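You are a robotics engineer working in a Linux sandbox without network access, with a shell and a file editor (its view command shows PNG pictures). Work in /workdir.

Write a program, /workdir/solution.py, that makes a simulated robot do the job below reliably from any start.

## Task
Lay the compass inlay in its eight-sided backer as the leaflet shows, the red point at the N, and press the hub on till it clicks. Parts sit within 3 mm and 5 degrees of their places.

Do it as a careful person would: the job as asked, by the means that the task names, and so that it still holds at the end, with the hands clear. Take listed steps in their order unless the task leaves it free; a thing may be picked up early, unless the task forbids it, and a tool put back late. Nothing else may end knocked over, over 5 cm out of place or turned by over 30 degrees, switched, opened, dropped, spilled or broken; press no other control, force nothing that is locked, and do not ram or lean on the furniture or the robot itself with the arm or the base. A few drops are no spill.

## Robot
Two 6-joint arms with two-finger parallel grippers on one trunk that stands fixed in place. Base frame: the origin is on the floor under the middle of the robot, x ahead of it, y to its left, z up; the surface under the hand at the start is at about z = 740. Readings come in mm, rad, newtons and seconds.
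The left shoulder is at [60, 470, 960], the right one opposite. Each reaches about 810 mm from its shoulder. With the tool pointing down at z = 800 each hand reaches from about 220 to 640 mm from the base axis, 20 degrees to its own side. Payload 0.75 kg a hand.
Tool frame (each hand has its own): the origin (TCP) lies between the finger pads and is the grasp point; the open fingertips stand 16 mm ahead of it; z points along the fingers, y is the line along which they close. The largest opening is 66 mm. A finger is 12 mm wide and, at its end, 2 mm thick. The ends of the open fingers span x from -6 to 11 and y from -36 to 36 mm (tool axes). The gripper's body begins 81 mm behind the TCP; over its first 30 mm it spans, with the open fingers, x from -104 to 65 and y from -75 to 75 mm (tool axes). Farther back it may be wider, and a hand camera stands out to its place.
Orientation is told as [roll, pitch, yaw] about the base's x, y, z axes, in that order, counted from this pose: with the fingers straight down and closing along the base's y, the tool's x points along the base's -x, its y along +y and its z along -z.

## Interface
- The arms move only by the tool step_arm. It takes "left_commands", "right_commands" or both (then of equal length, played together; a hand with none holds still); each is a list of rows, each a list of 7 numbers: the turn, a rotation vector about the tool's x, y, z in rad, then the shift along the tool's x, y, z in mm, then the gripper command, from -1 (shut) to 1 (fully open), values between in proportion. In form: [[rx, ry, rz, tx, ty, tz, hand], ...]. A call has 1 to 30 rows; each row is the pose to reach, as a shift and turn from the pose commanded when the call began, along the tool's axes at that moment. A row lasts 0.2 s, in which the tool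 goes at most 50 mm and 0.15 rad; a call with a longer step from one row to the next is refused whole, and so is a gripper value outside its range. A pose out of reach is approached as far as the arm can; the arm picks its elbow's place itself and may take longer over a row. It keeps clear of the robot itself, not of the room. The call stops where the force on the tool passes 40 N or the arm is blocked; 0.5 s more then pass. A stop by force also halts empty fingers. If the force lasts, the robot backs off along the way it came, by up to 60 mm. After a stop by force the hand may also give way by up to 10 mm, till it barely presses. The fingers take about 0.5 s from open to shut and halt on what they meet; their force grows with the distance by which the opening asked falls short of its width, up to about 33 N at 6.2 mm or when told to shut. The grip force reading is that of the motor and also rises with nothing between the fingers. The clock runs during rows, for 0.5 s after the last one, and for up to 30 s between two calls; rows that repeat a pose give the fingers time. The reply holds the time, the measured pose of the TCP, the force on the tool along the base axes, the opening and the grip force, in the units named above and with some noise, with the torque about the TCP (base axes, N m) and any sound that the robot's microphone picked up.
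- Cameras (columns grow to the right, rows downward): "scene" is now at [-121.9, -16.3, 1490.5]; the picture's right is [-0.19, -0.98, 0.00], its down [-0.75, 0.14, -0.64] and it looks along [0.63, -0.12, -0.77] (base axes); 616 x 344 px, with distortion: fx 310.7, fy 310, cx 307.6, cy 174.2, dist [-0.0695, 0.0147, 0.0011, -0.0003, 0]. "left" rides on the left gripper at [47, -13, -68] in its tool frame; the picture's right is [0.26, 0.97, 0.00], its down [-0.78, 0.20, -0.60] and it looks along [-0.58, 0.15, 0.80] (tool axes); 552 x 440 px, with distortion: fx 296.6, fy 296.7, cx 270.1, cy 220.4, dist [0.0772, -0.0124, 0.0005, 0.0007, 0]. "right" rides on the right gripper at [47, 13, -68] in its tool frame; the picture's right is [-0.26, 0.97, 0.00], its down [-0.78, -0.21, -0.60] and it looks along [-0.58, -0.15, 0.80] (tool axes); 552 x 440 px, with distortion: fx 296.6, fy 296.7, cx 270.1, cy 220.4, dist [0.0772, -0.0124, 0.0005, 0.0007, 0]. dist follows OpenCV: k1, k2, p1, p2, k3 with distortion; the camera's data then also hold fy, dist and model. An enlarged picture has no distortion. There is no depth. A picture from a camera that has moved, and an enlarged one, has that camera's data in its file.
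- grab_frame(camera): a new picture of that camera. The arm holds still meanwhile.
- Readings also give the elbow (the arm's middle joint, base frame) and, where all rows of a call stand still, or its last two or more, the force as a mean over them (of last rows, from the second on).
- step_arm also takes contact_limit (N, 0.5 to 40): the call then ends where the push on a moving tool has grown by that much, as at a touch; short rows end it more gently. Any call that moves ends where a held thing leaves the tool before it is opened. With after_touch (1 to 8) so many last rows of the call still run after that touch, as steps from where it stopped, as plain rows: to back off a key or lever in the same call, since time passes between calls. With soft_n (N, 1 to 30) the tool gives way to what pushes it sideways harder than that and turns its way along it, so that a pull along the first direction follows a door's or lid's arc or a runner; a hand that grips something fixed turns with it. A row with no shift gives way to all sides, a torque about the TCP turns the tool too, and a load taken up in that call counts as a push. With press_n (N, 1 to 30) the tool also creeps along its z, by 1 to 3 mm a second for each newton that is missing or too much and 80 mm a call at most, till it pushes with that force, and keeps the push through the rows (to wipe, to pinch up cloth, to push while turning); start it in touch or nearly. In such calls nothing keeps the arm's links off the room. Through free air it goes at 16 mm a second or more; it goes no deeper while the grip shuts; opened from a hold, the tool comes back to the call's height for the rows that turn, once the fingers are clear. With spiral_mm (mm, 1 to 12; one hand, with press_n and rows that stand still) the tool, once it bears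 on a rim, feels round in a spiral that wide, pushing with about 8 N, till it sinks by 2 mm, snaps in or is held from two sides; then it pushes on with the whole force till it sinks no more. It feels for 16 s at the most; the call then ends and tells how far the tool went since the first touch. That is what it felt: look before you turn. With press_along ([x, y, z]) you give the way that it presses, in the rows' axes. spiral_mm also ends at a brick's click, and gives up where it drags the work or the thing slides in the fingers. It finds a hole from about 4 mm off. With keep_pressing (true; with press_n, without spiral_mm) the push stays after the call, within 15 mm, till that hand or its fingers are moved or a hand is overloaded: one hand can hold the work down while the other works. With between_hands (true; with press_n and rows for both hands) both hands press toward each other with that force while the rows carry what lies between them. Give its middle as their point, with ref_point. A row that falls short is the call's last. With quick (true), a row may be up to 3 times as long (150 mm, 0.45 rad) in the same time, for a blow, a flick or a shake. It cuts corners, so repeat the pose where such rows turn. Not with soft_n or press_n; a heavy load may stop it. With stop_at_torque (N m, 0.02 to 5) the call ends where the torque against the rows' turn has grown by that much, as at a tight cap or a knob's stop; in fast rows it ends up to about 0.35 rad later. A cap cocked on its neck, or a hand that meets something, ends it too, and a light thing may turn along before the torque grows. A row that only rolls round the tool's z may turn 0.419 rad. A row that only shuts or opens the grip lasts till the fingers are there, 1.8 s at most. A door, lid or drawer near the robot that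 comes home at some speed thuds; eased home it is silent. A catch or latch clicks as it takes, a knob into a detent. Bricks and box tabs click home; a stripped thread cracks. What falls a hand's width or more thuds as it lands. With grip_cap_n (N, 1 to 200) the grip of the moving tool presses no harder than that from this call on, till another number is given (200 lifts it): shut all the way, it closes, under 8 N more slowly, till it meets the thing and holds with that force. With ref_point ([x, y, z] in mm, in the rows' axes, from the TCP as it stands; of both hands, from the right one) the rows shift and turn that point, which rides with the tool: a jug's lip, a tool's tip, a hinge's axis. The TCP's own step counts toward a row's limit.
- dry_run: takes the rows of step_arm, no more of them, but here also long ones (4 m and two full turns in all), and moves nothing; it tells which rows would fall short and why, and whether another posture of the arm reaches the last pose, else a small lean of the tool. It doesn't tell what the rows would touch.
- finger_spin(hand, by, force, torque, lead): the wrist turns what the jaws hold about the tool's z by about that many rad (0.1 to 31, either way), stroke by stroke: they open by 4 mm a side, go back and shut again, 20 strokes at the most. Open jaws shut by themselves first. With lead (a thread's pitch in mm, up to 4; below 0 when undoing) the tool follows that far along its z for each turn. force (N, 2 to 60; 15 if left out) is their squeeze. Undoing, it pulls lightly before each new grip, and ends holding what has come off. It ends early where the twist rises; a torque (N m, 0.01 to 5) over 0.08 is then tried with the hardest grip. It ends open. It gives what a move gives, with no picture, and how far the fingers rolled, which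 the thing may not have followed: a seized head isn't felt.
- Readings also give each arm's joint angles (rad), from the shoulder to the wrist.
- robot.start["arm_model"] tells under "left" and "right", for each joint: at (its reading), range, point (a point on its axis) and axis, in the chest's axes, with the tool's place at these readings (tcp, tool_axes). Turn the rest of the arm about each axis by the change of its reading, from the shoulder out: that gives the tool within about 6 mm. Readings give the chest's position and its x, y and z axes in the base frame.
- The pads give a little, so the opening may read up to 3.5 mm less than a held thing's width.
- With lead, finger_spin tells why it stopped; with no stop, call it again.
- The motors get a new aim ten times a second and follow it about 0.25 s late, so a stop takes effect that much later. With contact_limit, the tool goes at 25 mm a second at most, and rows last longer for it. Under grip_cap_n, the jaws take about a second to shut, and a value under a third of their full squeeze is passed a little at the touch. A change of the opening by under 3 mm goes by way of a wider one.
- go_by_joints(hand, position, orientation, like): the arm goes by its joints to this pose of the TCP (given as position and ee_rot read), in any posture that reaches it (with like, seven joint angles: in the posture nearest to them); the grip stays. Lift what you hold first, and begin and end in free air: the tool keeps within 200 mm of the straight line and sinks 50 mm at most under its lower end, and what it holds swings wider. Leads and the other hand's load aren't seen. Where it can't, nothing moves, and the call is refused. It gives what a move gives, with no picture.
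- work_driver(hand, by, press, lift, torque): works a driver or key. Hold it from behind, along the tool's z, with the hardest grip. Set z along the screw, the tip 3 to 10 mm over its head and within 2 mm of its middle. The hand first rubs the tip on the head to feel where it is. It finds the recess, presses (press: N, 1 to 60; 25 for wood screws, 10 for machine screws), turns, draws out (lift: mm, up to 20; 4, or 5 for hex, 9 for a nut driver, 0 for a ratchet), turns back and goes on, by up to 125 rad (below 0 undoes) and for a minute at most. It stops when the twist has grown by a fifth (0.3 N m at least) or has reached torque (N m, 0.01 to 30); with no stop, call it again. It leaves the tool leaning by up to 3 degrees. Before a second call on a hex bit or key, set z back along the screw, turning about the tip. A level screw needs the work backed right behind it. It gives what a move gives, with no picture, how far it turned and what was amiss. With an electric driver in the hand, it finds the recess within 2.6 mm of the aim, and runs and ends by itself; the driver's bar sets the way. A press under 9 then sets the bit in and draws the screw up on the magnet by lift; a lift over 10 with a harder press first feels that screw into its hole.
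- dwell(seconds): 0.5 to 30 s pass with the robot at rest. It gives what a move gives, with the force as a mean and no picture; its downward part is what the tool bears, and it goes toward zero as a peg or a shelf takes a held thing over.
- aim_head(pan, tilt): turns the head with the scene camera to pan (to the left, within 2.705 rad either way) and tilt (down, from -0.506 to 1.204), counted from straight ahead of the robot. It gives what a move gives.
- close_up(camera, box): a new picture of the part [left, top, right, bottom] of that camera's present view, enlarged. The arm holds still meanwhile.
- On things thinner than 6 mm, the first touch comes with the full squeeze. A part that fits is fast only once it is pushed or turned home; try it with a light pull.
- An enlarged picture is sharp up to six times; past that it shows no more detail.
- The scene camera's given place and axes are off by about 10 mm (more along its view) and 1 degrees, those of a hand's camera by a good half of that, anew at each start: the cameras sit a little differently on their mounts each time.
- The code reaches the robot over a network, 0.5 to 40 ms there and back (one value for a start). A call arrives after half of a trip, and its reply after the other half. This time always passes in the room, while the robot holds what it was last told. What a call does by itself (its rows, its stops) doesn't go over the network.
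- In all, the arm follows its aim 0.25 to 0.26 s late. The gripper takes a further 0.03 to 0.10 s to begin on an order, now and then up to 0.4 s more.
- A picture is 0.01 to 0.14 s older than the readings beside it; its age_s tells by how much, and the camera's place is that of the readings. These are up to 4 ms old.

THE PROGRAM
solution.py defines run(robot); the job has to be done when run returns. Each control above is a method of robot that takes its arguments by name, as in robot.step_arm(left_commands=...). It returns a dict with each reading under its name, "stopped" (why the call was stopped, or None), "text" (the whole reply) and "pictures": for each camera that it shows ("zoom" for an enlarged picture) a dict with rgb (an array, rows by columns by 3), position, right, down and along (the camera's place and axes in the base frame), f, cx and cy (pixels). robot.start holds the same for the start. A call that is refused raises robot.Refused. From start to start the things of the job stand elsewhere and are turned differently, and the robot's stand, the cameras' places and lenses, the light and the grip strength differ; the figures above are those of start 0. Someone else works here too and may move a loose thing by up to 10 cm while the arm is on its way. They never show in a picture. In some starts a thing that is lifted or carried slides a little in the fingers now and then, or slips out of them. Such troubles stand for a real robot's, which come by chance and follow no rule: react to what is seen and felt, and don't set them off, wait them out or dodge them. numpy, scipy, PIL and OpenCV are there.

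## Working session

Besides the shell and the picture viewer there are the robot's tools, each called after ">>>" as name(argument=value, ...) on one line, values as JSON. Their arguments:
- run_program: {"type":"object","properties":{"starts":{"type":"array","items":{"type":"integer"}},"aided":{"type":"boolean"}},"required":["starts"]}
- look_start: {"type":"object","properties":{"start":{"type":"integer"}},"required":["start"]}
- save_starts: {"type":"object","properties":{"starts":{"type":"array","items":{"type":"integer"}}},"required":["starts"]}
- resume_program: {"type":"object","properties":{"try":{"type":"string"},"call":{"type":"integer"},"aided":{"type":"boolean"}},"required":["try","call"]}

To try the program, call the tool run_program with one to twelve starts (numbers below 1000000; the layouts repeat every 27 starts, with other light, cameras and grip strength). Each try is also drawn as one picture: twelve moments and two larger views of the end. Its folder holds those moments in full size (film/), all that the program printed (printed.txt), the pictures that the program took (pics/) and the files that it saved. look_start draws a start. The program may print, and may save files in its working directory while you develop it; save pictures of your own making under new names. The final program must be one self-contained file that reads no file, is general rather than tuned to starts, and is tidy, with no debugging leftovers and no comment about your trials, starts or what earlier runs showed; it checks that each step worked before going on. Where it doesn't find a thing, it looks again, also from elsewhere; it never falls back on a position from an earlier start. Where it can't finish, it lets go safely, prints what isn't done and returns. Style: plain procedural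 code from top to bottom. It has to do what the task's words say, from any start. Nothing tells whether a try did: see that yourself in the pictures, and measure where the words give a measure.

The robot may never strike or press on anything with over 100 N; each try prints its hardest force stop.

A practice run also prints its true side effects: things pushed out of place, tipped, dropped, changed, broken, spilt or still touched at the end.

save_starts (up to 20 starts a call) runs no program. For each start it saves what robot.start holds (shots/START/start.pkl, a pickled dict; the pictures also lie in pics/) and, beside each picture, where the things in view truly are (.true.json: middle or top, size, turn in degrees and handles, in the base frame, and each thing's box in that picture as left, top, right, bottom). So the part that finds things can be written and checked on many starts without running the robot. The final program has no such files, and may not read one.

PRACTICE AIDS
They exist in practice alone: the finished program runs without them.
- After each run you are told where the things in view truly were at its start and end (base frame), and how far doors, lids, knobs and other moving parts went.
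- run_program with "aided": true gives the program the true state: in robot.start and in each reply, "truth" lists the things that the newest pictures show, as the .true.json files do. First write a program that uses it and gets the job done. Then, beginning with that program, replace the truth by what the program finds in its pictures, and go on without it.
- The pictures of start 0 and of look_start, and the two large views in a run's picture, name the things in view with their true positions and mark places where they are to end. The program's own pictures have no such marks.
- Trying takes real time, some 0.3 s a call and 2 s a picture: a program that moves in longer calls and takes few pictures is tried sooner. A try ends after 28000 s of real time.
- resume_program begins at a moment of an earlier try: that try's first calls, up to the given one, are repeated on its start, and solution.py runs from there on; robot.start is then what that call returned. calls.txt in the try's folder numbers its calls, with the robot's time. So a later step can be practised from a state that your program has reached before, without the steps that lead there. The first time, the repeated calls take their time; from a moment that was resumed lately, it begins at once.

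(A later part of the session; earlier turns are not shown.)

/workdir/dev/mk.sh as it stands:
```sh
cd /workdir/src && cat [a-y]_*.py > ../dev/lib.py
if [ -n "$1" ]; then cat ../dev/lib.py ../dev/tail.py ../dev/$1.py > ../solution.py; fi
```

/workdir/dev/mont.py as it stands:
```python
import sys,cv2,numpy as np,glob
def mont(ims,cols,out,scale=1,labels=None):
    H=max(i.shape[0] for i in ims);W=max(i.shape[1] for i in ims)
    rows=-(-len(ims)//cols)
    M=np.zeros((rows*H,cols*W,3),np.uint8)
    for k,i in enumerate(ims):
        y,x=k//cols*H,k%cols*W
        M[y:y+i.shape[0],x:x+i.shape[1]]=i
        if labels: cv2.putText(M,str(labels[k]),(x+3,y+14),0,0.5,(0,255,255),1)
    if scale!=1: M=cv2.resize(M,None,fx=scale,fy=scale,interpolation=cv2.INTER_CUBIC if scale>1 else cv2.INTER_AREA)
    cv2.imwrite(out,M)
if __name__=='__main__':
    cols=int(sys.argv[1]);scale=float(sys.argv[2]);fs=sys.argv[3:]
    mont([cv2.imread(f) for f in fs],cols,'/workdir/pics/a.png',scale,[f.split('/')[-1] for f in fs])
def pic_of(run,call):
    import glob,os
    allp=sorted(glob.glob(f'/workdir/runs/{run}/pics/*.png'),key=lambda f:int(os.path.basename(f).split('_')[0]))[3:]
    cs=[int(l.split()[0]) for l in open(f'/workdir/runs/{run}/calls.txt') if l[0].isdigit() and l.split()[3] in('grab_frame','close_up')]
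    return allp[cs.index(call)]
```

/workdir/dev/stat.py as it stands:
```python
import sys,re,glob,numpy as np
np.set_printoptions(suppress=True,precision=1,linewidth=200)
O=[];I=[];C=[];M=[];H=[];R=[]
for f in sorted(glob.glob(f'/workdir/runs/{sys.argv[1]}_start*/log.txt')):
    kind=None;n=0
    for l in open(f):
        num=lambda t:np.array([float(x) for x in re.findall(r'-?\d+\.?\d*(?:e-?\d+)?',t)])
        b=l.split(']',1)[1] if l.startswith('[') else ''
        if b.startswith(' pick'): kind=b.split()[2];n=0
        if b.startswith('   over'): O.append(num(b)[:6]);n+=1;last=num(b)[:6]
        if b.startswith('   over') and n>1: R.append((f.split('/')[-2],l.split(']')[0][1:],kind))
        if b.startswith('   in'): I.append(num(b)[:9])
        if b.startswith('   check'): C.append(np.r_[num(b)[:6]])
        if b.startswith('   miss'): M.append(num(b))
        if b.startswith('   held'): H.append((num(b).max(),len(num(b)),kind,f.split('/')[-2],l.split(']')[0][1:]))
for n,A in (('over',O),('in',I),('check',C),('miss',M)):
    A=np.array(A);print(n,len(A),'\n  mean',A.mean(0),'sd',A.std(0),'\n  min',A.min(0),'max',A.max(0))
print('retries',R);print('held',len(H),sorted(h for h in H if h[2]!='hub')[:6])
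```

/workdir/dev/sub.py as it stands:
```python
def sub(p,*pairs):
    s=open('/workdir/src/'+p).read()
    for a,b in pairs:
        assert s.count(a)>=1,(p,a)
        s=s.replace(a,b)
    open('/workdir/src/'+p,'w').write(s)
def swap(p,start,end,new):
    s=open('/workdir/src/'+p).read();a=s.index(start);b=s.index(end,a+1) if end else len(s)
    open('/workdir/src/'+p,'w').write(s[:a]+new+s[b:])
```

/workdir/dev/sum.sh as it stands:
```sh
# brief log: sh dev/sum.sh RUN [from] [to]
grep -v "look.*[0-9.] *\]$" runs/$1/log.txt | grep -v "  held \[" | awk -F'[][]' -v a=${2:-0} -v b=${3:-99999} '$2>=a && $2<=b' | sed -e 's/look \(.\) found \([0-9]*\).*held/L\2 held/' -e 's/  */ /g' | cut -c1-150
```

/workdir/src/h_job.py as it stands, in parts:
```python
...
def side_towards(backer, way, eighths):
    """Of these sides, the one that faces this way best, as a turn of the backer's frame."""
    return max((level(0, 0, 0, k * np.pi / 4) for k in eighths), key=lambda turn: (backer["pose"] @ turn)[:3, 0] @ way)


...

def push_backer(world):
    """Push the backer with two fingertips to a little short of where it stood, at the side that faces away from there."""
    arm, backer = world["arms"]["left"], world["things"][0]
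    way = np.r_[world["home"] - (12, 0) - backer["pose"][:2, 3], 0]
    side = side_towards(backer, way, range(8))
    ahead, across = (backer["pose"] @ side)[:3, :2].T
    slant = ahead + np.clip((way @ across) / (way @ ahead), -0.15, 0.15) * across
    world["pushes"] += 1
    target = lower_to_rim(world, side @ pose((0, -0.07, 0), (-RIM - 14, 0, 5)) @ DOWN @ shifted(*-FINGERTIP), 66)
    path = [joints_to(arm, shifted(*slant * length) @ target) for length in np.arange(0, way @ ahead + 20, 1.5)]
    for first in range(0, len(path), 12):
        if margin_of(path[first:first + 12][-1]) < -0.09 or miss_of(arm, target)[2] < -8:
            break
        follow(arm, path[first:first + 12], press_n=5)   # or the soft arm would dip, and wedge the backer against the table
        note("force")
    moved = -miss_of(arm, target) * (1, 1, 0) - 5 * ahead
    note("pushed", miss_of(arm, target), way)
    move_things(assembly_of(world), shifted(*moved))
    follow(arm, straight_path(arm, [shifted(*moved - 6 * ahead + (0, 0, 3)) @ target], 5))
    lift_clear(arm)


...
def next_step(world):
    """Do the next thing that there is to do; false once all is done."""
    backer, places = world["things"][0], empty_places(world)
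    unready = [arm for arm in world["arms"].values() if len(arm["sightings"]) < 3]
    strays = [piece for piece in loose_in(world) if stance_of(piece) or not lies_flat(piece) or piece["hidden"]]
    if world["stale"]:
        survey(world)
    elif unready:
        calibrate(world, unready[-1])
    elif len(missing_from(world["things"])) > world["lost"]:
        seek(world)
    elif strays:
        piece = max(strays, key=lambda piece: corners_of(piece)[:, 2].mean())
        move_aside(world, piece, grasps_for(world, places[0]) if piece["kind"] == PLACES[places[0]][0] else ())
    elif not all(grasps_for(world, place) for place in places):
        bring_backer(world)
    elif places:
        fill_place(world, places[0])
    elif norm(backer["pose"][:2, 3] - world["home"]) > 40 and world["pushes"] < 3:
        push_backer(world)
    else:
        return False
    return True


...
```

>>> run_program(starts=[36,44,28,30,32,33,34,40])

```text
start 36: the program ran to its end; ended at 1713 s after 678 calls; force stops 1, the hardest at 40 N; side effects: none; picture: runs/037_start36/film.png
truly, at the start (base frame, mm): north point middle [613.0, 211.0, 751.0], turned -75.0 degrees; long point middle [737.0, 249.0, 751.0], turned -96.0 degrees; long point middle [740.0, 355.0, 751.0], turned -110.0 degrees; long point middle [488.0, 478.0, 751.0], turned 66.0 degrees; short point middle [474.0, 214.0, 751.0], turned 112.0 degrees; short point middle [501.0, 287.0, 751.0], turned -85.0 degrees; short point middle [566.0, 386.0, 751.0], turned -77.0 degrees; short point middle [464.0, 352.0, 751.0], turned 45.0 degrees; brown border piece middle [306.0, 94.0, 751.0], turned 77.0 degrees; orange border piece middle [632.0, -272.0, 751.0], turned -6.0 degrees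; brown border piece middle [514.0, -276.0, 751.0], turned 77.0 degrees; orange border piece middle [727.0, -402.0, 751.0], turned -4.0 degrees; brown border piece middle [387.0, -343.0, 751.0], turned -6.0 degrees; orange border piece middle [638.0, -206.0, 751.0], turned -9.0 degrees; brown border piece middle [636.0, -337.0, 751.0], turned -7.0 degrees; orange border piece middle [497.0, -432.0, 751.0], turned -4.0 degrees
truly, at the end (base frame, mm): north point middle [630.0, 11.0, 763.0], turned -88.0 degrees; long point middle [566.0, -58.0, 763.0], turned -178.0 degrees; long point middle [496.0, 6.0, 763.0], turned 92.0 degrees; long point middle [561.0, 76.0, 763.0], turned 2.0 degrees; short point middle [601.0, 50.0, 763.0], turned -43.0 degrees; short point middle [522.0, 47.0, 763.0], turned 47.0 degrees; short point middle [603.0, -29.0, 763.0], turned -133.0 degrees; short point middle [525.0, -32.0, 763.0], turned 137.0 degrees; brown border piece middle [697.0, 15.0, 763.0], turned -88.0 degrees; orange border piece middle [465.0, 100.0, 763.0], turned 47.0 degrees; brown border piece middle [558.0, 143.0, 763.0], turned 2.0 degrees; orange border piece middle [663.0, -81.0, 763.0], turned -133.0 degrees; brown border piece middle [430.0, 4.0, 763.0], turned 92.0 degrees; orange border piece middle [653.0, 107.0, 763.0], turned -43.0 degrees; brown border piece middle [567.0, -125.0, 763.0], turned -178.0 degrees; orange border piece middle [472.0, -88.0, 763.0], turned 137.0 degrees
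Trouble: stopped in row 1 (left hand): the force on the tool passed its limit at 40 N (the readings are from after the stop)
Trouble: the brown piece isn't where it was
Trouble: the fingers don't get down beside the brown piece
The inlay is laid and the hub has clicked on; the backer stands 9 mm from where it stood.

start 44: the program ran to its end; ended at 1530 s after 611 calls; force stops 0; side effects: none; picture: runs/037_start44/film.png
truly, at the start (base frame, mm): north point middle [653.0, 196.0, 751.0], turned -92.0 degrees; long point middle [707.0, 277.0, 751.0], turned -98.0 degrees; long point middle [686.0, 335.0, 751.0], turned -94.0 degrees; long point middle [505.0, 473.0, 751.0], turned -124.0 degrees; short point middle [485.0, 227.0, 751.0], turned 115.0 degrees; short point middle [573.0, 251.0, 751.0], turned 90.0 degrees; short point middle [415.0, 245.0, 751.0], turned 2.0 degrees; short point middle [410.0, 375.0, 751.0], turned 70.0 degrees; brown border piece middle [314.0, -13.0, 751.0], turned -92.0 degrees; orange border piece middle [553.0, -202.0, 751.0], turned -179.0 degrees; brown border piece middle [527.0, -344.0, 751.0], turned -6.0 degrees; orange border piece middle [577.0, -422.0, 751.0], turned 168.0 degrees; brown border piece middle [345.0, -163.0, 751.0], turned 100.0 degrees; orange border piece middle [485.0, -273.0, 751.0], turned 169.0 degrees; brown border piece middle [705.0, -334.0, 751.0], turned 105.0 degrees; orange border piece middle [398.0, -456.0, 751.0], turned -110.0 degrees
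truly, at the end (base frame, mm): north point middle [630.0, 6.0, 763.0], turned -89.0 degrees; long point middle [565.0, -61.0, 763.0], turned -179.0 degrees; long point middle [496.0, 4.0, 763.0], turned 91.0 degrees; long point middle [563.0, 72.0, 763.0], turned 1.0 degrees; short point middle [523.0, 44.0, 763.0], turned 46.0 degrees; short point middle [603.0, -33.0, 763.0], turned -134.0 degrees; short point middle [602.0, 45.0, 763.0], turned -44.0 degrees; short point middle [525.0, -35.0, 763.0], turned 136.0 degrees; brown border piece middle [697.0, 8.0, 763.0], turned -89.0 degrees; orange border piece middle [656.0, 101.0, 763.0], turned -44.0 degrees; brown border piece middle [430.0, 4.0, 763.0], turned 90.0 degrees; orange border piece middle [661.0, -87.0, 763.0], turned -134.0 degrees; brown border piece middle [561.0, 139.0, 763.0], turned 1.0 degrees; orange border piece middle [468.0, 99.0, 763.0], turned 46.0 degrees; brown border piece middle [564.0, -129.0, 763.0], turned -179.0 degrees; orange border piece middle [470.0, -90.0, 763.0], turned 136.0 degrees
The inlay is laid and the hub has clicked on; the backer stands 5 mm from where it stood.

start 28: the program ran to its end; ended at 1545 s after 607 calls; force stops 0; side effects: none; picture: runs/037_start28/film.png
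truly, at the start (base frame, mm): north point middle [568.0, 206.0, 751.0], turned -93.0 degrees; long point middle [644.0, 281.0, 751.0], turned -95.0 degrees; long point middle [624.0, 346.0, 751.0], turned -87.0 degrees; long point middle [653.0, 457.0, 751.0], turned -161.0 degrees; short point middle [428.0, 230.0, 751.0], turned -94.0 degrees; short point middle [505.0, 346.0, 751.0], turned -121.0 degrees; short point middle [329.0, 240.0, 751.0], turned 163.0 degrees; short point middle [519.0, 438.0, 751.0], turned -112.0 degrees; brown border piece middle [470.0, -223.0, 751.0], turned 7.0 degrees; orange border piece middle [621.0, -240.0, 751.0], turned -2.0 degrees; brown border piece middle [320.0, -125.0, 751.0], turned -52.0 degrees; orange border piece middle [375.0, -411.0, 751.0], turned 174.0 degrees; brown border piece middle [472.0, -279.0, 751.0], turned 1.0 degrees; orange border piece middle [319.0, -262.0, 751.0], turned 176.0 degrees; brown border piece middle [659.0, -374.0, 751.0], turned -71.0 degrees; orange border piece middle [569.0, -445.0, 751.0], turned 77.0 degrees
truly, at the end (base frame, mm): north point middle [631.0, 13.0, 763.0], turned -90.0 degrees; long point middle [565.0, -53.0, 763.0], turned -180.0 degrees; long point middle [564.0, 81.0, 763.0], turned 0.0 degrees; long point middle [497.0, 13.0, 763.0], turned 90.0 degrees; short point middle [525.0, 53.0, 763.0], turned 45.0 degrees; short point middle [526.0, -26.0, 763.0], turned 135.0 degrees; short point middle [604.0, 53.0, 763.0], turned -45.0 degrees; short point middle [604.0, -25.0, 763.0], turned -135.0 degrees; brown border piece middle [564.0, 147.0, 763.0], turned 0.0 degrees; orange border piece middle [470.0, 108.0, 763.0], turned 45.0 degrees;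 brown border piece middle [699.0, 15.0, 763.0], turned -90.0 degrees; orange border piece middle [470.0, -81.0, 763.0], turned 135.0 degrees; brown border piece middle [431.0, 13.0, 763.0], turned 90.0 degrees; orange border piece middle [658.0, 109.0, 763.0], turned -45.0 degrees; brown border piece middle [564.0, -121.0, 763.0], turned -180.0 degrees; orange border piece middle [661.0, -80.0, 763.0], turned -135.0 degrees
The inlay is laid and the hub has clicked on; the backer stands 13 mm from where it stood.

start 30: the program ran to its end; ended at 1706 s after 689 calls; force stops 0; side effects: none; picture: runs/037_start30/film.png
truly, at the start (base frame, mm): north point middle [624.0, 158.0, 751.0], turned -84.0 degrees; long point middle [654.0, 224.0, 751.0], turned -95.0 degrees; long point middle [561.0, 292.0, 751.0], turned 87.0 degrees; long point middle [551.0, 429.0, 751.0], turned 121.0 degrees; short point middle [503.0, 171.0, 751.0], turned -90.0 degrees; short point middle [399.0, 142.0, 751.0], turned -88.0 degrees; short point middle [386.0, 278.0, 751.0], turned 119.0 degrees; short point middle [460.0, 332.0, 751.0], turned 14.0 degrees; brown border piece middle [560.0, -249.0, 751.0], turned 179.0 degrees; orange border piece middle [743.0, -300.0, 751.0], turned -4.0 degrees; brown border piece middle [322.0, -267.0, 751.0], turned 141.0 degrees; orange border piece middle [649.0, -457.0, 751.0], turned 6.0 degrees; brown border piece middle [677.0, -533.0, 751.0], turned -158.0 degrees; orange border piece middle [550.0, -314.0, 751.0], turned 179.0 degrees; brown border piece middle [720.0, -361.0, 751.0], turned 5.0 degrees; orange border piece middle [429.0, -437.0, 751.0], turned 5.0 degrees
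truly, at the end (base frame, mm): north point middle [637.0, -38.0, 763.0], turned -91.0 degrees; long point middle [570.0, -102.0, 763.0], turned 179.0 degrees; long point middle [573.0, 32.0, 763.0], turned -1.0 degrees; long point middle [504.0, -34.0, 763.0], turned 89.0 degrees; short point middle [611.0, 3.0, 763.0], turned -46.0 degrees; short point middle [533.0, 5.0, 763.0], turned 44.0 degrees; short point middle [531.0, -74.0, 763.0], turned 134.0 degrees; short point middle [609.0, -75.0, 763.0], turned -136.0 degrees; brown border piece middle [574.0, 98.0, 763.0], turned -1.0 degrees; orange border piece middle [474.0, -127.0, 763.0], turned 134.0 degrees; brown border piece middle [705.0, -38.0, 763.0], turned -91.0 degrees; orange border piece middle [665.0, -132.0, 763.0], turned -136.0 degrees; brown border piece middle [567.0, -170.0, 763.0], turned 179.0 degrees; orange border piece middle [667.0, 57.0, 763.0], turned -46.0 degrees; brown border piece middle [438.0, -32.0, 763.0], turned 89.0 degrees; orange border piece middle [479.0, 61.0, 763.0], turned 44.0 degrees
The inlay is laid and the hub has clicked on; the backer stands 17 mm from where it stood.

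start 32: the program ran to its end; ended at 1642 s after 653 calls; force stops 0; side effects: none; picture: runs/037_start32/film.png
truly, at the start (base frame, mm): north point middle [577.0, 169.0, 751.0], turned -84.0 degrees; long point middle [668.0, 238.0, 751.0], turned -113.0 degrees; long point middle [599.0, 371.0, 751.0], turned 58.0 degrees; long point middle [750.0, 358.0, 751.0], turned 171.0 degrees; short point middle [422.0, 141.0, 751.0], turned -95.0 degrees; short point middle [414.0, 218.0, 751.0], turned -86.0 degrees; short point middle [438.0, 295.0, 751.0], turned -79.0 degrees; short point middle [400.0, 368.0, 751.0], turned 61.0 degrees; brown border piece middle [468.0, -257.0, 751.0], turned 10.0 degrees; orange border piece middle [689.0, -351.0, 751.0], turned 14.0 degrees; brown border piece middle [472.0, -395.0, 751.0], turned 1.0 degrees; orange border piece middle [647.0, -532.0, 751.0], turned -174.0 degrees; brown border piece middle [416.0, -324.0, 751.0], turned -6.0 degrees; orange border piece middle [741.0, -250.0, 751.0], turned -3.0 degrees; brown border piece middle [640.0, -445.0, 751.0], turned -26.0 degrees; orange border piece middle [499.0, -478.0, 751.0], turned -2.0 degrees
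truly, at the end (base frame, mm): north point middle [640.0, -35.0, 763.0], turned -89.0 degrees; long point middle [507.0, -35.0, 763.0], turned 90.0 degrees; long point middle [574.0, 33.0, 763.0], turned 0.0 degrees; long point middle [575.0, -101.0, 763.0], turned -180.0 degrees; short point middle [535.0, -74.0, 763.0], turned 135.0 degrees; short point middle [613.0, 5.0, 763.0], turned -45.0 degrees; short point middle [613.0, -73.0, 763.0], turned -135.0 degrees; short point middle [535.0, 5.0, 763.0], turned 45.0 degrees; brown border piece middle [708.0, -32.0, 763.0], turned -90.0 degrees; orange border piece middle [479.0, 59.0, 763.0], turned 46.0 degrees; brown border piece middle [441.0, -35.0, 763.0], turned 90.0 degrees; orange border piece middle [671.0, -128.0, 763.0], turned -135.0 degrees; brown border piece middle [573.0, 99.0, 763.0], turned 1.0 degrees; orange border piece middle [667.0, 61.0, 763.0], turned -44.0 degrees; brown border piece middle [574.0, -169.0, 763.0], turned -180.0 degrees; orange border piece middle [480.0, -129.0, 763.0], turned 135.0 degrees
Trouble: stopped in row 7 (right hand): the held thing left the tool
The inlay is laid and the hub has clicked on; the backer stands 19 mm from where it stood.

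start 33: the program ran to its end; ended at 1518 s after 603 calls; force stops 0; side effects: none; picture: runs/037_start33/film.png
truly, at the start (base frame, mm): north point middle [666.0, 197.0, 751.0], turned -91.0 degrees; long point middle [671.0, 253.0, 751.0], turned -89.0 degrees; long point middle [705.0, 368.0, 751.0], turned -155.0 degrees; long point middle [631.0, 519.0, 751.0], turned -88.0 degrees; short point middle [503.0, 209.0, 751.0], turned -119.0 degrees; short point middle [462.0, 286.0, 751.0], turned -78.0 degrees; short point middle [597.0, 333.0, 751.0], turned -86.0 degrees; short point middle [415.0, 450.0, 751.0], turned 156.0 degrees; brown border piece middle [318.0, -71.0, 751.0], turned -20.0 degrees; orange border piece middle [633.0, -285.0, 751.0], turned 171.0 degrees; brown border piece middle [466.0, -346.0, 751.0], turned 23.0 degrees; orange border piece middle [599.0, -449.0, 751.0], turned 100.0 degrees; brown border piece middle [384.0, -235.0, 751.0], turned -154.0 degrees; orange border piece middle [650.0, -213.0, 751.0], turned 4.0 degrees; brown border piece middle [623.0, -343.0, 751.0], turned 0.0 degrees; orange border piece middle [429.0, -471.0, 751.0], turned 28.0 degrees
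truly, at the end (base frame, mm): north point middle [623.0, 13.0, 763.0], turned -89.0 degrees; long point middle [489.0, 10.0, 763.0], turned 91.0 degrees; long point middle [558.0, -55.0, 763.0], turned -179.0 degrees; long point middle [555.0, 79.0, 763.0], turned 1.0 degrees; short point middle [596.0, -26.0, 763.0], turned -134.0 degrees; short point middle [516.0, 50.0, 763.0], turned 47.0 degrees; short point middle [518.0, -29.0, 763.0], turned 136.0 degrees; short point middle [595.0, 52.0, 763.0], turned -44.0 degrees; brown border piece middle [690.0, 16.0, 763.0], turned -89.0 degrees; orange border piece middle [460.0, 104.0, 763.0], turned 46.0 degrees; brown border piece middle [423.0, 9.0, 763.0], turned 91.0 degrees; orange border piece middle [655.0, -80.0, 763.0], turned -134.0 degrees; brown border piece middle [553.0, 145.0, 763.0], turned 2.0 degrees; orange border piece middle [648.0, 109.0, 763.0], turned -43.0 degrees; brown border piece middle [559.0, -122.0, 763.0], turned -179.0 degrees; orange border piece middle [464.0, -85.0, 763.0], turned 136.0 degrees
The inlay is laid and the hub has clicked on; the backer stands 14 mm from where it stood.

start 34: the program ran to its end; ended at 1461 s after 591 calls; force stops 0; side effects: none; picture: runs/037_start34/film.png
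truly, at the start (base frame, mm): north point middle [640.0, 200.0, 751.0], turned -91.0 degrees; long point middle [732.0, 257.0, 751.0], turned -85.0 degrees; long point middle [705.0, 351.0, 751.0], turned -109.0 degrees; long point middle [727.0, 459.0, 751.0], turned -136.0 degrees; short point middle [428.0, 214.0, 751.0], turned -108.0 degrees; short point middle [568.0, 263.0, 751.0], turned -113.0 degrees; short point middle [517.0, 348.0, 751.0], turned -106.0 degrees; short point middle [415.0, 420.0, 751.0], turned -86.0 degrees; brown border piece middle [321.0, -1.0, 751.0], turned 111.0 degrees; orange border piece middle [509.0, -282.0, 751.0], turned -68.0 degrees; brown border piece middle [498.0, -486.0, 751.0], turned -158.0 degrees; orange border piece middle [657.0, -455.0, 751.0], turned 58.0 degrees; brown border piece middle [323.0, -224.0, 751.0], turned -114.0 degrees; orange border piece middle [705.0, -264.0, 751.0], turned -162.0 degrees; brown border piece middle [634.0, -333.0, 751.0], turned -3.0 degrees; orange border piece middle [522.0, -404.0, 751.0], turned -10.0 degrees
truly, at the end (base frame, mm): north point middle [631.0, 15.0, 763.0], turned -88.0 degrees; long point middle [567.0, -53.0, 763.0], turned -179.0 degrees; long point middle [563.0, 81.0, 763.0], turned 1.0 degrees; long point middle [497.0, 11.0, 763.0], turned 91.0 degrees; short point middle [524.0, 52.0, 763.0], turned 47.0 degrees; short point middle [526.0, -27.0, 763.0], turned 136.0 degrees; short point middle [604.0, -25.0, 763.0], turned -134.0 degrees; short point middle [603.0, 54.0, 763.0], turned -44.0 degrees; brown border piece middle [698.0, 18.0, 763.0], turned -89.0 degrees; orange border piece middle [656.0, 111.0, 763.0], turned -44.0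 degrees; brown border piece middle [567.0, -121.0, 763.0], turned -179.0 degrees; orange border piece middle [663.0, -78.0, 763.0], turned -133.0 degrees; brown border piece middle [561.0, 147.0, 763.0], turned 2.0 degrees; orange border piece middle [468.0, 105.0, 763.0], turned 46.0 degrees; brown border piece middle [431.0, 10.0, 763.0], turned 91.0 degrees; orange border piece middle [472.0, -83.0, 763.0], turned 136.0 degrees
The inlay is laid and the hub has clicked on; the backer stands 13 mm from where it stood.

start 40: the program ran to its end; ended at 1710 s after 663 calls; force stops 0; side effects: none; picture: runs/037_start40/film.png
truly, at the start (base frame, mm): north point middle [622.0, 96.0, 751.0], turned -90.0 degrees; long point middle [687.0, 189.0, 751.0], turned -76.0 degrees; long point middle [630.0, 291.0, 751.0], turned 91.0 degrees; long point middle [665.0, 404.0, 751.0], turned 97.0 degrees; short point middle [482.0, 109.0, 751.0], turned -78.0 degrees; short point middle [571.0, 205.0, 751.0], turned -69.0 degrees; short point middle [456.0, 189.0, 751.0], turned 30.0 degrees; short point middle [407.0, 332.0, 751.0], turned 104.0 degrees; brown border piece middle [460.0, -316.0, 751.0], turned 6.0 degrees; orange border piece middle [619.0, -369.0, 751.0], turned -2.0 degrees; brown border piece middle [320.0, -417.0, 751.0], turned -21.0 degrees; orange border piece middle [681.0, -556.0, 751.0], turned 57.0 degrees; brown border piece middle [466.0, -378.0, 751.0], turned -6.0 degrees; orange border piece middle [603.0, -299.0, 751.0], turned 10.0 degrees; brown border piece middle [511.0, -484.0, 751.0], turned 11.0 degrees; orange border piece middle [295.0, -290.0, 751.0], turned -68.0 degrees
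truly, at the end (base frame, mm): north point middle [660.0, -68.0, 763.0], turned -88.0 degrees; long point middle [596.0, -135.0, 763.0], turned -179.0 degrees; long point middle [592.0, -2.0, 763.0], turned 1.0 degrees; long point middle [526.0, -71.0, 763.0], turned 91.0 degrees; short point middle [632.0, -29.0, 763.0], turned -44.0 degrees; short point middle [633.0, -107.0, 763.0], turned -134.0 degrees; short point middle [554.0, -30.0, 763.0], turned 46.0 degrees; short point middle [555.0, -109.0, 763.0], turned 136.0 degrees; brown border piece middle [727.0, -65.0, 763.0], turned -89.0 degrees; orange border piece middle [501.0, -165.0, 763.0], turned 136.0 degrees; brown border piece middle [590.0, 65.0, 763.0], turned 1.0 degrees; orange border piece middle [692.0, -160.0, 763.0], turned -134.0 degrees; brown border piece middle [460.0, -71.0, 763.0], turned 91.0 degrees; orange border piece middle [497.0, 24.0, 763.0], turned 46.0 degrees; brown border piece middle [596.0, -203.0, 763.0], turned -179.0 degrees; orange border piece middle [685.0, 28.0, 763.0], turned -44.0 degrees
Trouble: the short piece isn't where it was
Trouble: a move is out of the left arm's reach
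The inlay is laid and the hub has clicked on; the backer stands 44 mm from where it stood.
```

```bash
cd /workdir; grep -B14 -A4 "TROUBLE" runs/037_start36/log.txt | grep -v "held \[" | cut -c1-170; echo =====; grep -B7 -A8 "TROUBLE.*reach" runs/037_start40/log.txt | cut -c1-170;  sed -n '/checkpoint 17/,$p' runs/037_start40/log.txt | cut -c1-170 | grep -v look | awk '/ F /{printf "%s ",$3$4$5; next}{print}'; head -1 runs/037_start40/log.txt; python3 dev/stat.py 037
```

```text
[103] pick l hub [335 245   0   0] lean [0. 0.] at [ 0.  0. 16.] open 59.0
[106]   look l found 4  off [ 0.  0. -0.] [-0.1 -0.2  0.3]
[107]   miss [ 1.1 -0.5  1.2]
[109]   w 36.5 of 37.4
[110]   look l found 3  off [-0.   0.1 -0. ] [-0.2 -0.   0.5] held True w 36.5 chg [-0.1  0.1  0.  -0.3  0.  -0.2]
[110]   put [334. 518.] -22.5 0.0
[112]   miss [ 2.1 -0.7 -0.4]
[125] survey 18 backer [550  -1   0   0] missing [] strays [] 316s
[125] slide [386. 184.]
[128]   look l found 4  off [ 0.  -0.1 -0.1] [ 0.  -0.   0.2]
[132]   drawn 7.6 [ 164.  -184.7   -0.5] [-164.2  185.4    0. ]
[133]   F [-4.0, 3.5, 7.9] [-0.6, 0.2, -0.4]
[134] REPLY step_arm stopped in row 1 (left hand): the force on the tool passed its limit at 40 N (the readings are from after the stop); the commanded pose is now the me
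[134] !! TROUBLE RuntimeError('stopped in row 1 (left hand): the force on the tool passed its limit at 40 N (the readings are from after the stop); the commanded pose is 
[147] survey 18 backer [384 183   0  -1] missing [] strays [] 349s
[147] pick l north [578 303   0 -45] lean [0. 0.] at [-8.   0.  11.6] open 51.0
[147]   route 2.0 20.0 [306.3   0. ]
[150]   look l found 4  off [-0.1  0.3 -0.1] [0.4 0.  0.1]
--
[311]   look l found 1  off [-0.1 -0.1 -0. ] [-0.   0.  -0.3]
[311]   check -0.27 -0.52 [-0.  -0.5] [  1. 275.]
[311] == checkpoint 9 693s
[311] pick r brown [ 501 -276    0  167] lean [ 0. -0.] at [0.  0.  9.6] open 54.0
[313]   route 8.0 20.0 [154.  155.5 157.3  62.5  85.7 163.  151.9   0. ]
[316]   look r found 5  off [ 0.   0.  -0.1] [ 0.1 -0.1 -0.4]
[317]   miss [1.4 1.1 1.1]
[319]   w 31.1 of 31.8
[320]   look r found 3  off [-0.2  0.4 -0.1] [-0.4 -0.1  1.5] held True w 31.1 chg [ 0.  -0.  -0.   0.  -0.1 -0.2]
[320]   put [278. -28.] 45.0 0.0
[323]   miss [0.5 0.3 0.3]
[325] pick l brown [278 -28   0  45] lean [-0.  0.] at [ -0.  -15.   11.6] open 54.0
[330]   look l found 1 stale off [0.2 0.1 0.1] [-0.1 -0.5  0.8]
[330] !! TROUBLE RuntimeError("the brown piece isn't where it was")
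[344] survey 17 backer [384 182   0  -1] missing ['brown'] strays [] 764s
[347]   look r found 1  off [-0.  -0.1 -0. ] [-0.2 -0.   0.1]
[352]   look l found 1  off [ 0.1 -0.1 -0.1] [-0.2 -0.2  0.6]
[352] seek []
[352] pick l brown [208 -87   0  46] lean [0. 0.] at [ -0.  -18.    9.6] open 54.0
[355]   look l found 2  off [-0. -0.  0.] [-0.1  0.2 -0.3]
[356] REPLY step_arm None ["left hand out of reach, approached as far as the arm can: row 6 (row 6: the arm would meet the robot's body; short by 5.0 mm and 0.0 rad)"]
[356]   miss [-0.1 -0.7 -9.5]
[356] !! TROUBLE RuntimeError("the fingers don't get down beside the brown piece")
[358]   route 9.0 20.0 [19.5 31.7 31.7 34.  34.  29.4 29.3 15.9 16.1]
[370] survey 17 backer [384 182   0  -1] missing ['brown'] strays [] 841s
[373]   look r found 1  off [ 0.1 -0.1 -0. ] [-0.4 -0.5 -0.2]
[373] seek []
=====
[631]   F [-9.9, 11.8, -1.4] [-0.6, 0.6, -0.6]
[632]   F [-14.4, 16.5, 4.2] [0.1, -0.5, -0.8]
[633]   F [-14.7, 15.8, 5.5] [0.6, 0.3, 0.2]
[633]   pushed [-125.   169.4   -1.1] [  91.6 -184.7    0. ]
[646] survey 18 backer [596 -67   0   1] missing [] strays [] 1550s
[646]   route 4.0 -9.69 [14.3 10.9  5.5  0. ]
[650]   look l found 1  off [-0.   0.1  0. ] [-0.7  1.3  0.2]
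[650] !! TROUBLE RuntimeError("a move is out of the left arm's reach")
[663] survey 18 backer [596 -67   0   1] missing [] strays [] 1572s
[663] END 1572s
[580] == checkpoint 17 1385s
[591] survey 18 backer [385 179   0  -3] missing [] strays [] 1398s
[-9.9,13.3,10.9] [-12.2,13.6,6.3] [-10.0,13.1,3.7] [-13.2,13.9,5.4] [-11.7,13.5,6.0] [-13.8,15.4,9.2] [-13.3,14.7,8.6] [-11.2,13.2,6.7] [603]   pushed [-71.9 105.6  -9.8] [ 167.6 -276.2    0. ]
[616] survey 18 backer [461  87   0  -1] missing [] strays [] 1460s
[616]   route 8.0 20.0 [ 81.7 184.2 148.   57.7 151.1 397.4 363.7   0. ]
[-10.2,11.1,4.3] [-12.1,13.8,6.2] [-13.8,14.0,6.6] [-11.3,13.0,4.0] [-9.9,11.9,2.5] [-11.9,13.8,5.0] [-10.8,13.2,5.4] [-12.2,13.4,5.3] [-11.4,14.0,4.0] [-12.5,14.6,3.8] [-9.9,11.8,-1.4] [-14.4,16.5,4.2] [-14.7,15.8,5.5] [633]   pushed [-125.   169.4   -1.1] [  91.6 -184.7    0. ]
[646] survey 18 backer [596 -67   0   1] missing [] strays [] 1550s
[646]   route 4.0 -9.69 [14.3 10.9  5.5  0. ]
[650] !! TROUBLE RuntimeError("a move is out of the left arm's reach")
[663] survey 18 backer [596 -67   0   1] missing [] strays [] 1572s
[663] END 1572s
[12] survey 18 backer [565 -97   0   0] missing [] strays [] 42s
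over 138 
  mean [-0.   3.7 -0.  -1.9 -0.  11.8] sd [0.2 6.  0.1 5.4 0.9 1.5] 
  min [-0.6 -6.7 -0.3 -9.4 -3.   7.9] max [ 0.5  9.8  0.4  8.9  2.3 15.2]
in 146 
  mean [ 0.   0.   0.  -0.   0.  -0.4 -2.3  2.   8.1] sd [0.2 0.2 0.2 0.8 0.8 0.9 3.6 3.3 5.2] 
  min [ -0.3  -0.6  -0.8  -2.   -2.   -2.1 -10.   -4.8   0.5] max [ 0.6  0.4  0.8  1.9  2.1  5.2  5.3 11.2 21.9]
check 136 
  mean [ -0.1  -0.7  -0.    0.    0.9 313.2] sd [ 0.4  0.5  0.3  0.6  0.1 59.1] 
  min [ -1.4  -2.1  -1.4  -1.6   0.5 122. ] max [  1.9   0.1   0.7   1.5   1.  427. ]
miss 406 
  mean [ 0.5 -0.   0.2] sd [0.9 0.8 1.3] 
  min [-1.9 -3.  -9.5] max [3.2 2.9 3.4]
retries [('037_start28', '298', 'brown'), ('037_start33', '490', 'orange')]
held 271 [(np.float64(0.5), 12, 'long', '037_start32', '180'), (np.float64(0.7), 12, 'long', '037_start33', '143'), (np.float64(0.8), 12, 'brown', '037_start44', '393'), (np.float64(0.8), 12, 'long', '037_start32', '143'), (np.float64(0.8), 12, 'long', '037_start33', '181'), (np.float64(0.8), 12, 'long', '037_start34', '178')]
```

```bash
cd /workdir; sed -n '/^\[373\] seek/,+16p' runs/037_start36/log.txt | cut -c1-170; echo; sh dev/sum.sh 037_start32 172 196; grep "^\[180\]" runs/037_start32/log.txt | cut -c1-150; grep -h -A1 drawn runs/03[27]*/log.txt | grep " F " | cut -c1-40 | tr '\n' ' '; python3 - <<'EOF'
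import sys;sys.path.insert(0,'dev')
from mont import *
fs=['runs/037_start32/dbg/0180.jpg','runs/037_start33/dbg/0143.jpg']
mont([cv2.imread(f) for f in fs],2,'pics/a.png',1.2)
EOF
```

```text
[373] seek []
[373] pick l brown [ 219 -100    0   45] lean [0. 0.] at [0.  0.  9.6] open 45.0
[376]   route 9.0 20.0 [32.5 42.6 41.3 43.6 65.  75.3 59.2 27.9 30.1]
[379]   look l found 2  off [-0.  -0.1  0. ] [-0.   0.1 -0.2]
[380]   miss [-0.3 -0.4 -0.7]
[382]   w 31.1 of 31.8
[383]   held [0.9 0.9 0.9 0.9 0.8 0.8 0.8 0.9]
[383]   look l found 1  off [0. 0. 0.] [-0.   0.   0.1] held True w 31.1 chg [ 0.2  0.   0.1 -0.1 -1.2 -0.9]
[383]   put [278. -28.] 45.0 0.0
[383]   route 9.0 20.0 [37.5 36.4 35.4 38.7 38.4 33.5 32.6 26.8 26.1]
[387]   miss [-0.3 -0.2  0.2]
[389] pick l brown [278 -28   0  45] lean [-0. -0.] at [ -0.  -15.   11.6] open 54.0
[391]   look l found 2  off [ 0.1 -0.1 -0. ] [-0.  -0.1 -0.1]
[392]   miss [ 0.5  0.3 -0.7]
[394]   w 30.9 of 31.8
[396]   held [1.  1.  1.  0.8 0.8 0.8 0.7 1. ]
[396]   look l found 1  off [ 0.2 -0.4 -0.1] [-0.1 -0.3 -0.2] held True w 30.9 chg [ 0.2  0.  -0.2  0.  -0.2 -0.8]

[173] check -0.54 -1.26 [ 0.3 -0. ] [ 1. 378.]
[173] == checkpoint 3 465s
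[173] pick l long [731 372 0 -98] lean [35. 14.7] at [-8. 0. 15.4] open 66.0
[177] miss [-0.2 0.4 -0.7]
[179] w 18.3 of 29.1
[180] put [582.9 398.6] -112.5 0.0
[183] miss [1.4 0.8 1.8]
[185] pick l long [ 581 398 0 -113] lean [ 0. -0.] at [-8. 0. 11.6] open 51.0
[187] route 1.0 -5.12 [0.]
[190] miss [ 0.6 -0. 1.1]
[192] w 28.0 of 29.1
[192] route 1.0 -5.44 [0.]
[195] over [ 0.1 6. 0.1 -6.1 0.1 13.6] F [0.1, -0.5, 0.9]
[196] in [ 0.3 0. 0.2 0.8 0.5 -0.9] F [2.5, -4.8, 1.6]
[180]   held [ 0.   0.   0.   0.   0.   0.   0.   0.  -0.  -0.1  0.5  0.5]
[180]   look l found 0  off [ 0. -0. -0.] [ 0.  0. -0.] held True w 18.3 chg [  3.9  24.9 -42.6 -12.5   7.8  -9.7]
[180]   put [582.9 398.6] -112.5 0.0
[114]   F [-2.0, 3.6, 2.3] [-0.1, -0.4,  [141]   F [-3.9, 4.4, 12.1] [-0.9, -0.2, [109]   F [-2.5, 1.8, 4.8] [0.1, -0.6, - [119]   F [-3.6, 3.1, 11.7] [0.0, 0.0, 0 [146]   F [-0.4, 0.8, -0.5] [-0.6, 0.1,  [134]   F [-0.6, 1.7, 0.5] [-0.1, 0.5, - [131]   F [-3.8, 2.8, 6.4] [0.4, 0.1, -0 [153]   F [-2.3, 3.3, 8.7] [0.4, -0.9, 0 [108]   F [-3.2, 2.6, 8.7] [0.3, 0.1, -0 [110]   F [-3.4, 3.8, 11.8] [0.0, 0.5, - [120]   F [-4.3, 2.7, 8.5] [0.2, 0.7, 0. [133]   F [-4.0, 3.5, 7.9] [-0.6, 0.2, - [133]   F [-5.8, 5.8, 18.7] [0.2, -0.4,  [146]   F [-2.7, 1.2, 1.5] [-0.1, 0.0, 0 
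```

View /workdir/pics/a.png

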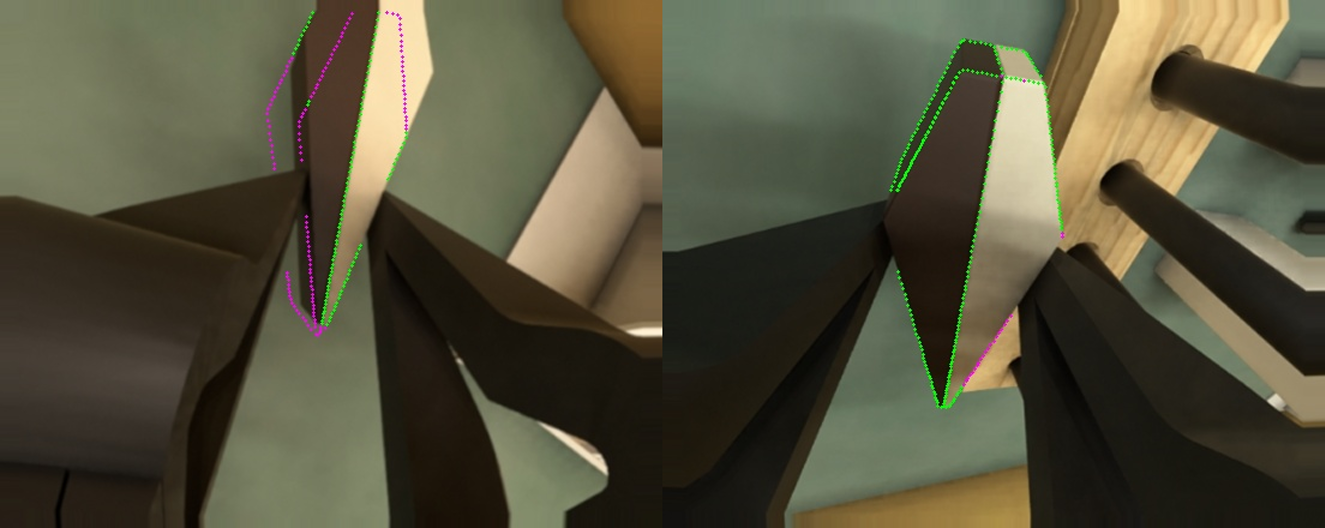

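```bash
cd /workdir; python3 - <<'EOF'
import sys;sys.path.insert(0,'dev')
from sub import *
sub('h_job.py',('''    """Push the backer with two fingertips to a little short of where it stood, at the side that faces away from there."""
    arm, backer = world["arms"]["left"], world["things"][0]
    way = np.r_[world["home"] - (12, 0) - backer["pose"][:2, 3], 0]
    side = side_towards(backer, way, range(8))
''','''    """Push the backer with two fingertips towards where it stood, at the side that faces away from there."""
    arm, backer = world["arms"]["left"], world["things"][0]
    way = push_way(backer, np.r_[world["home"] - (12, 0) - backer["pose"][:2, 3], 0])
    side = side_towards(backer, way, range(8))
'''),('''def push_backer(world):''','''def push_way(backer, way):
    """This way, or if it slants too much from all sides of the backer, a first leg that makes up for the slant."""
    ahead, across = (backer["pose"] @ side_towards(backer, way, range(8)))[:3, :2].T
    aside = way @ across
    return abs(aside) * ahead + aside * across if abs(aside) > 0.15 * (way @ ahead) + 18 else way


def push_backer(world):'''),('world["pushes"] < 3','world["pushes"] < 5'))
EOF
sh dev/mk.sh main0
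```

```text
(no output)
```

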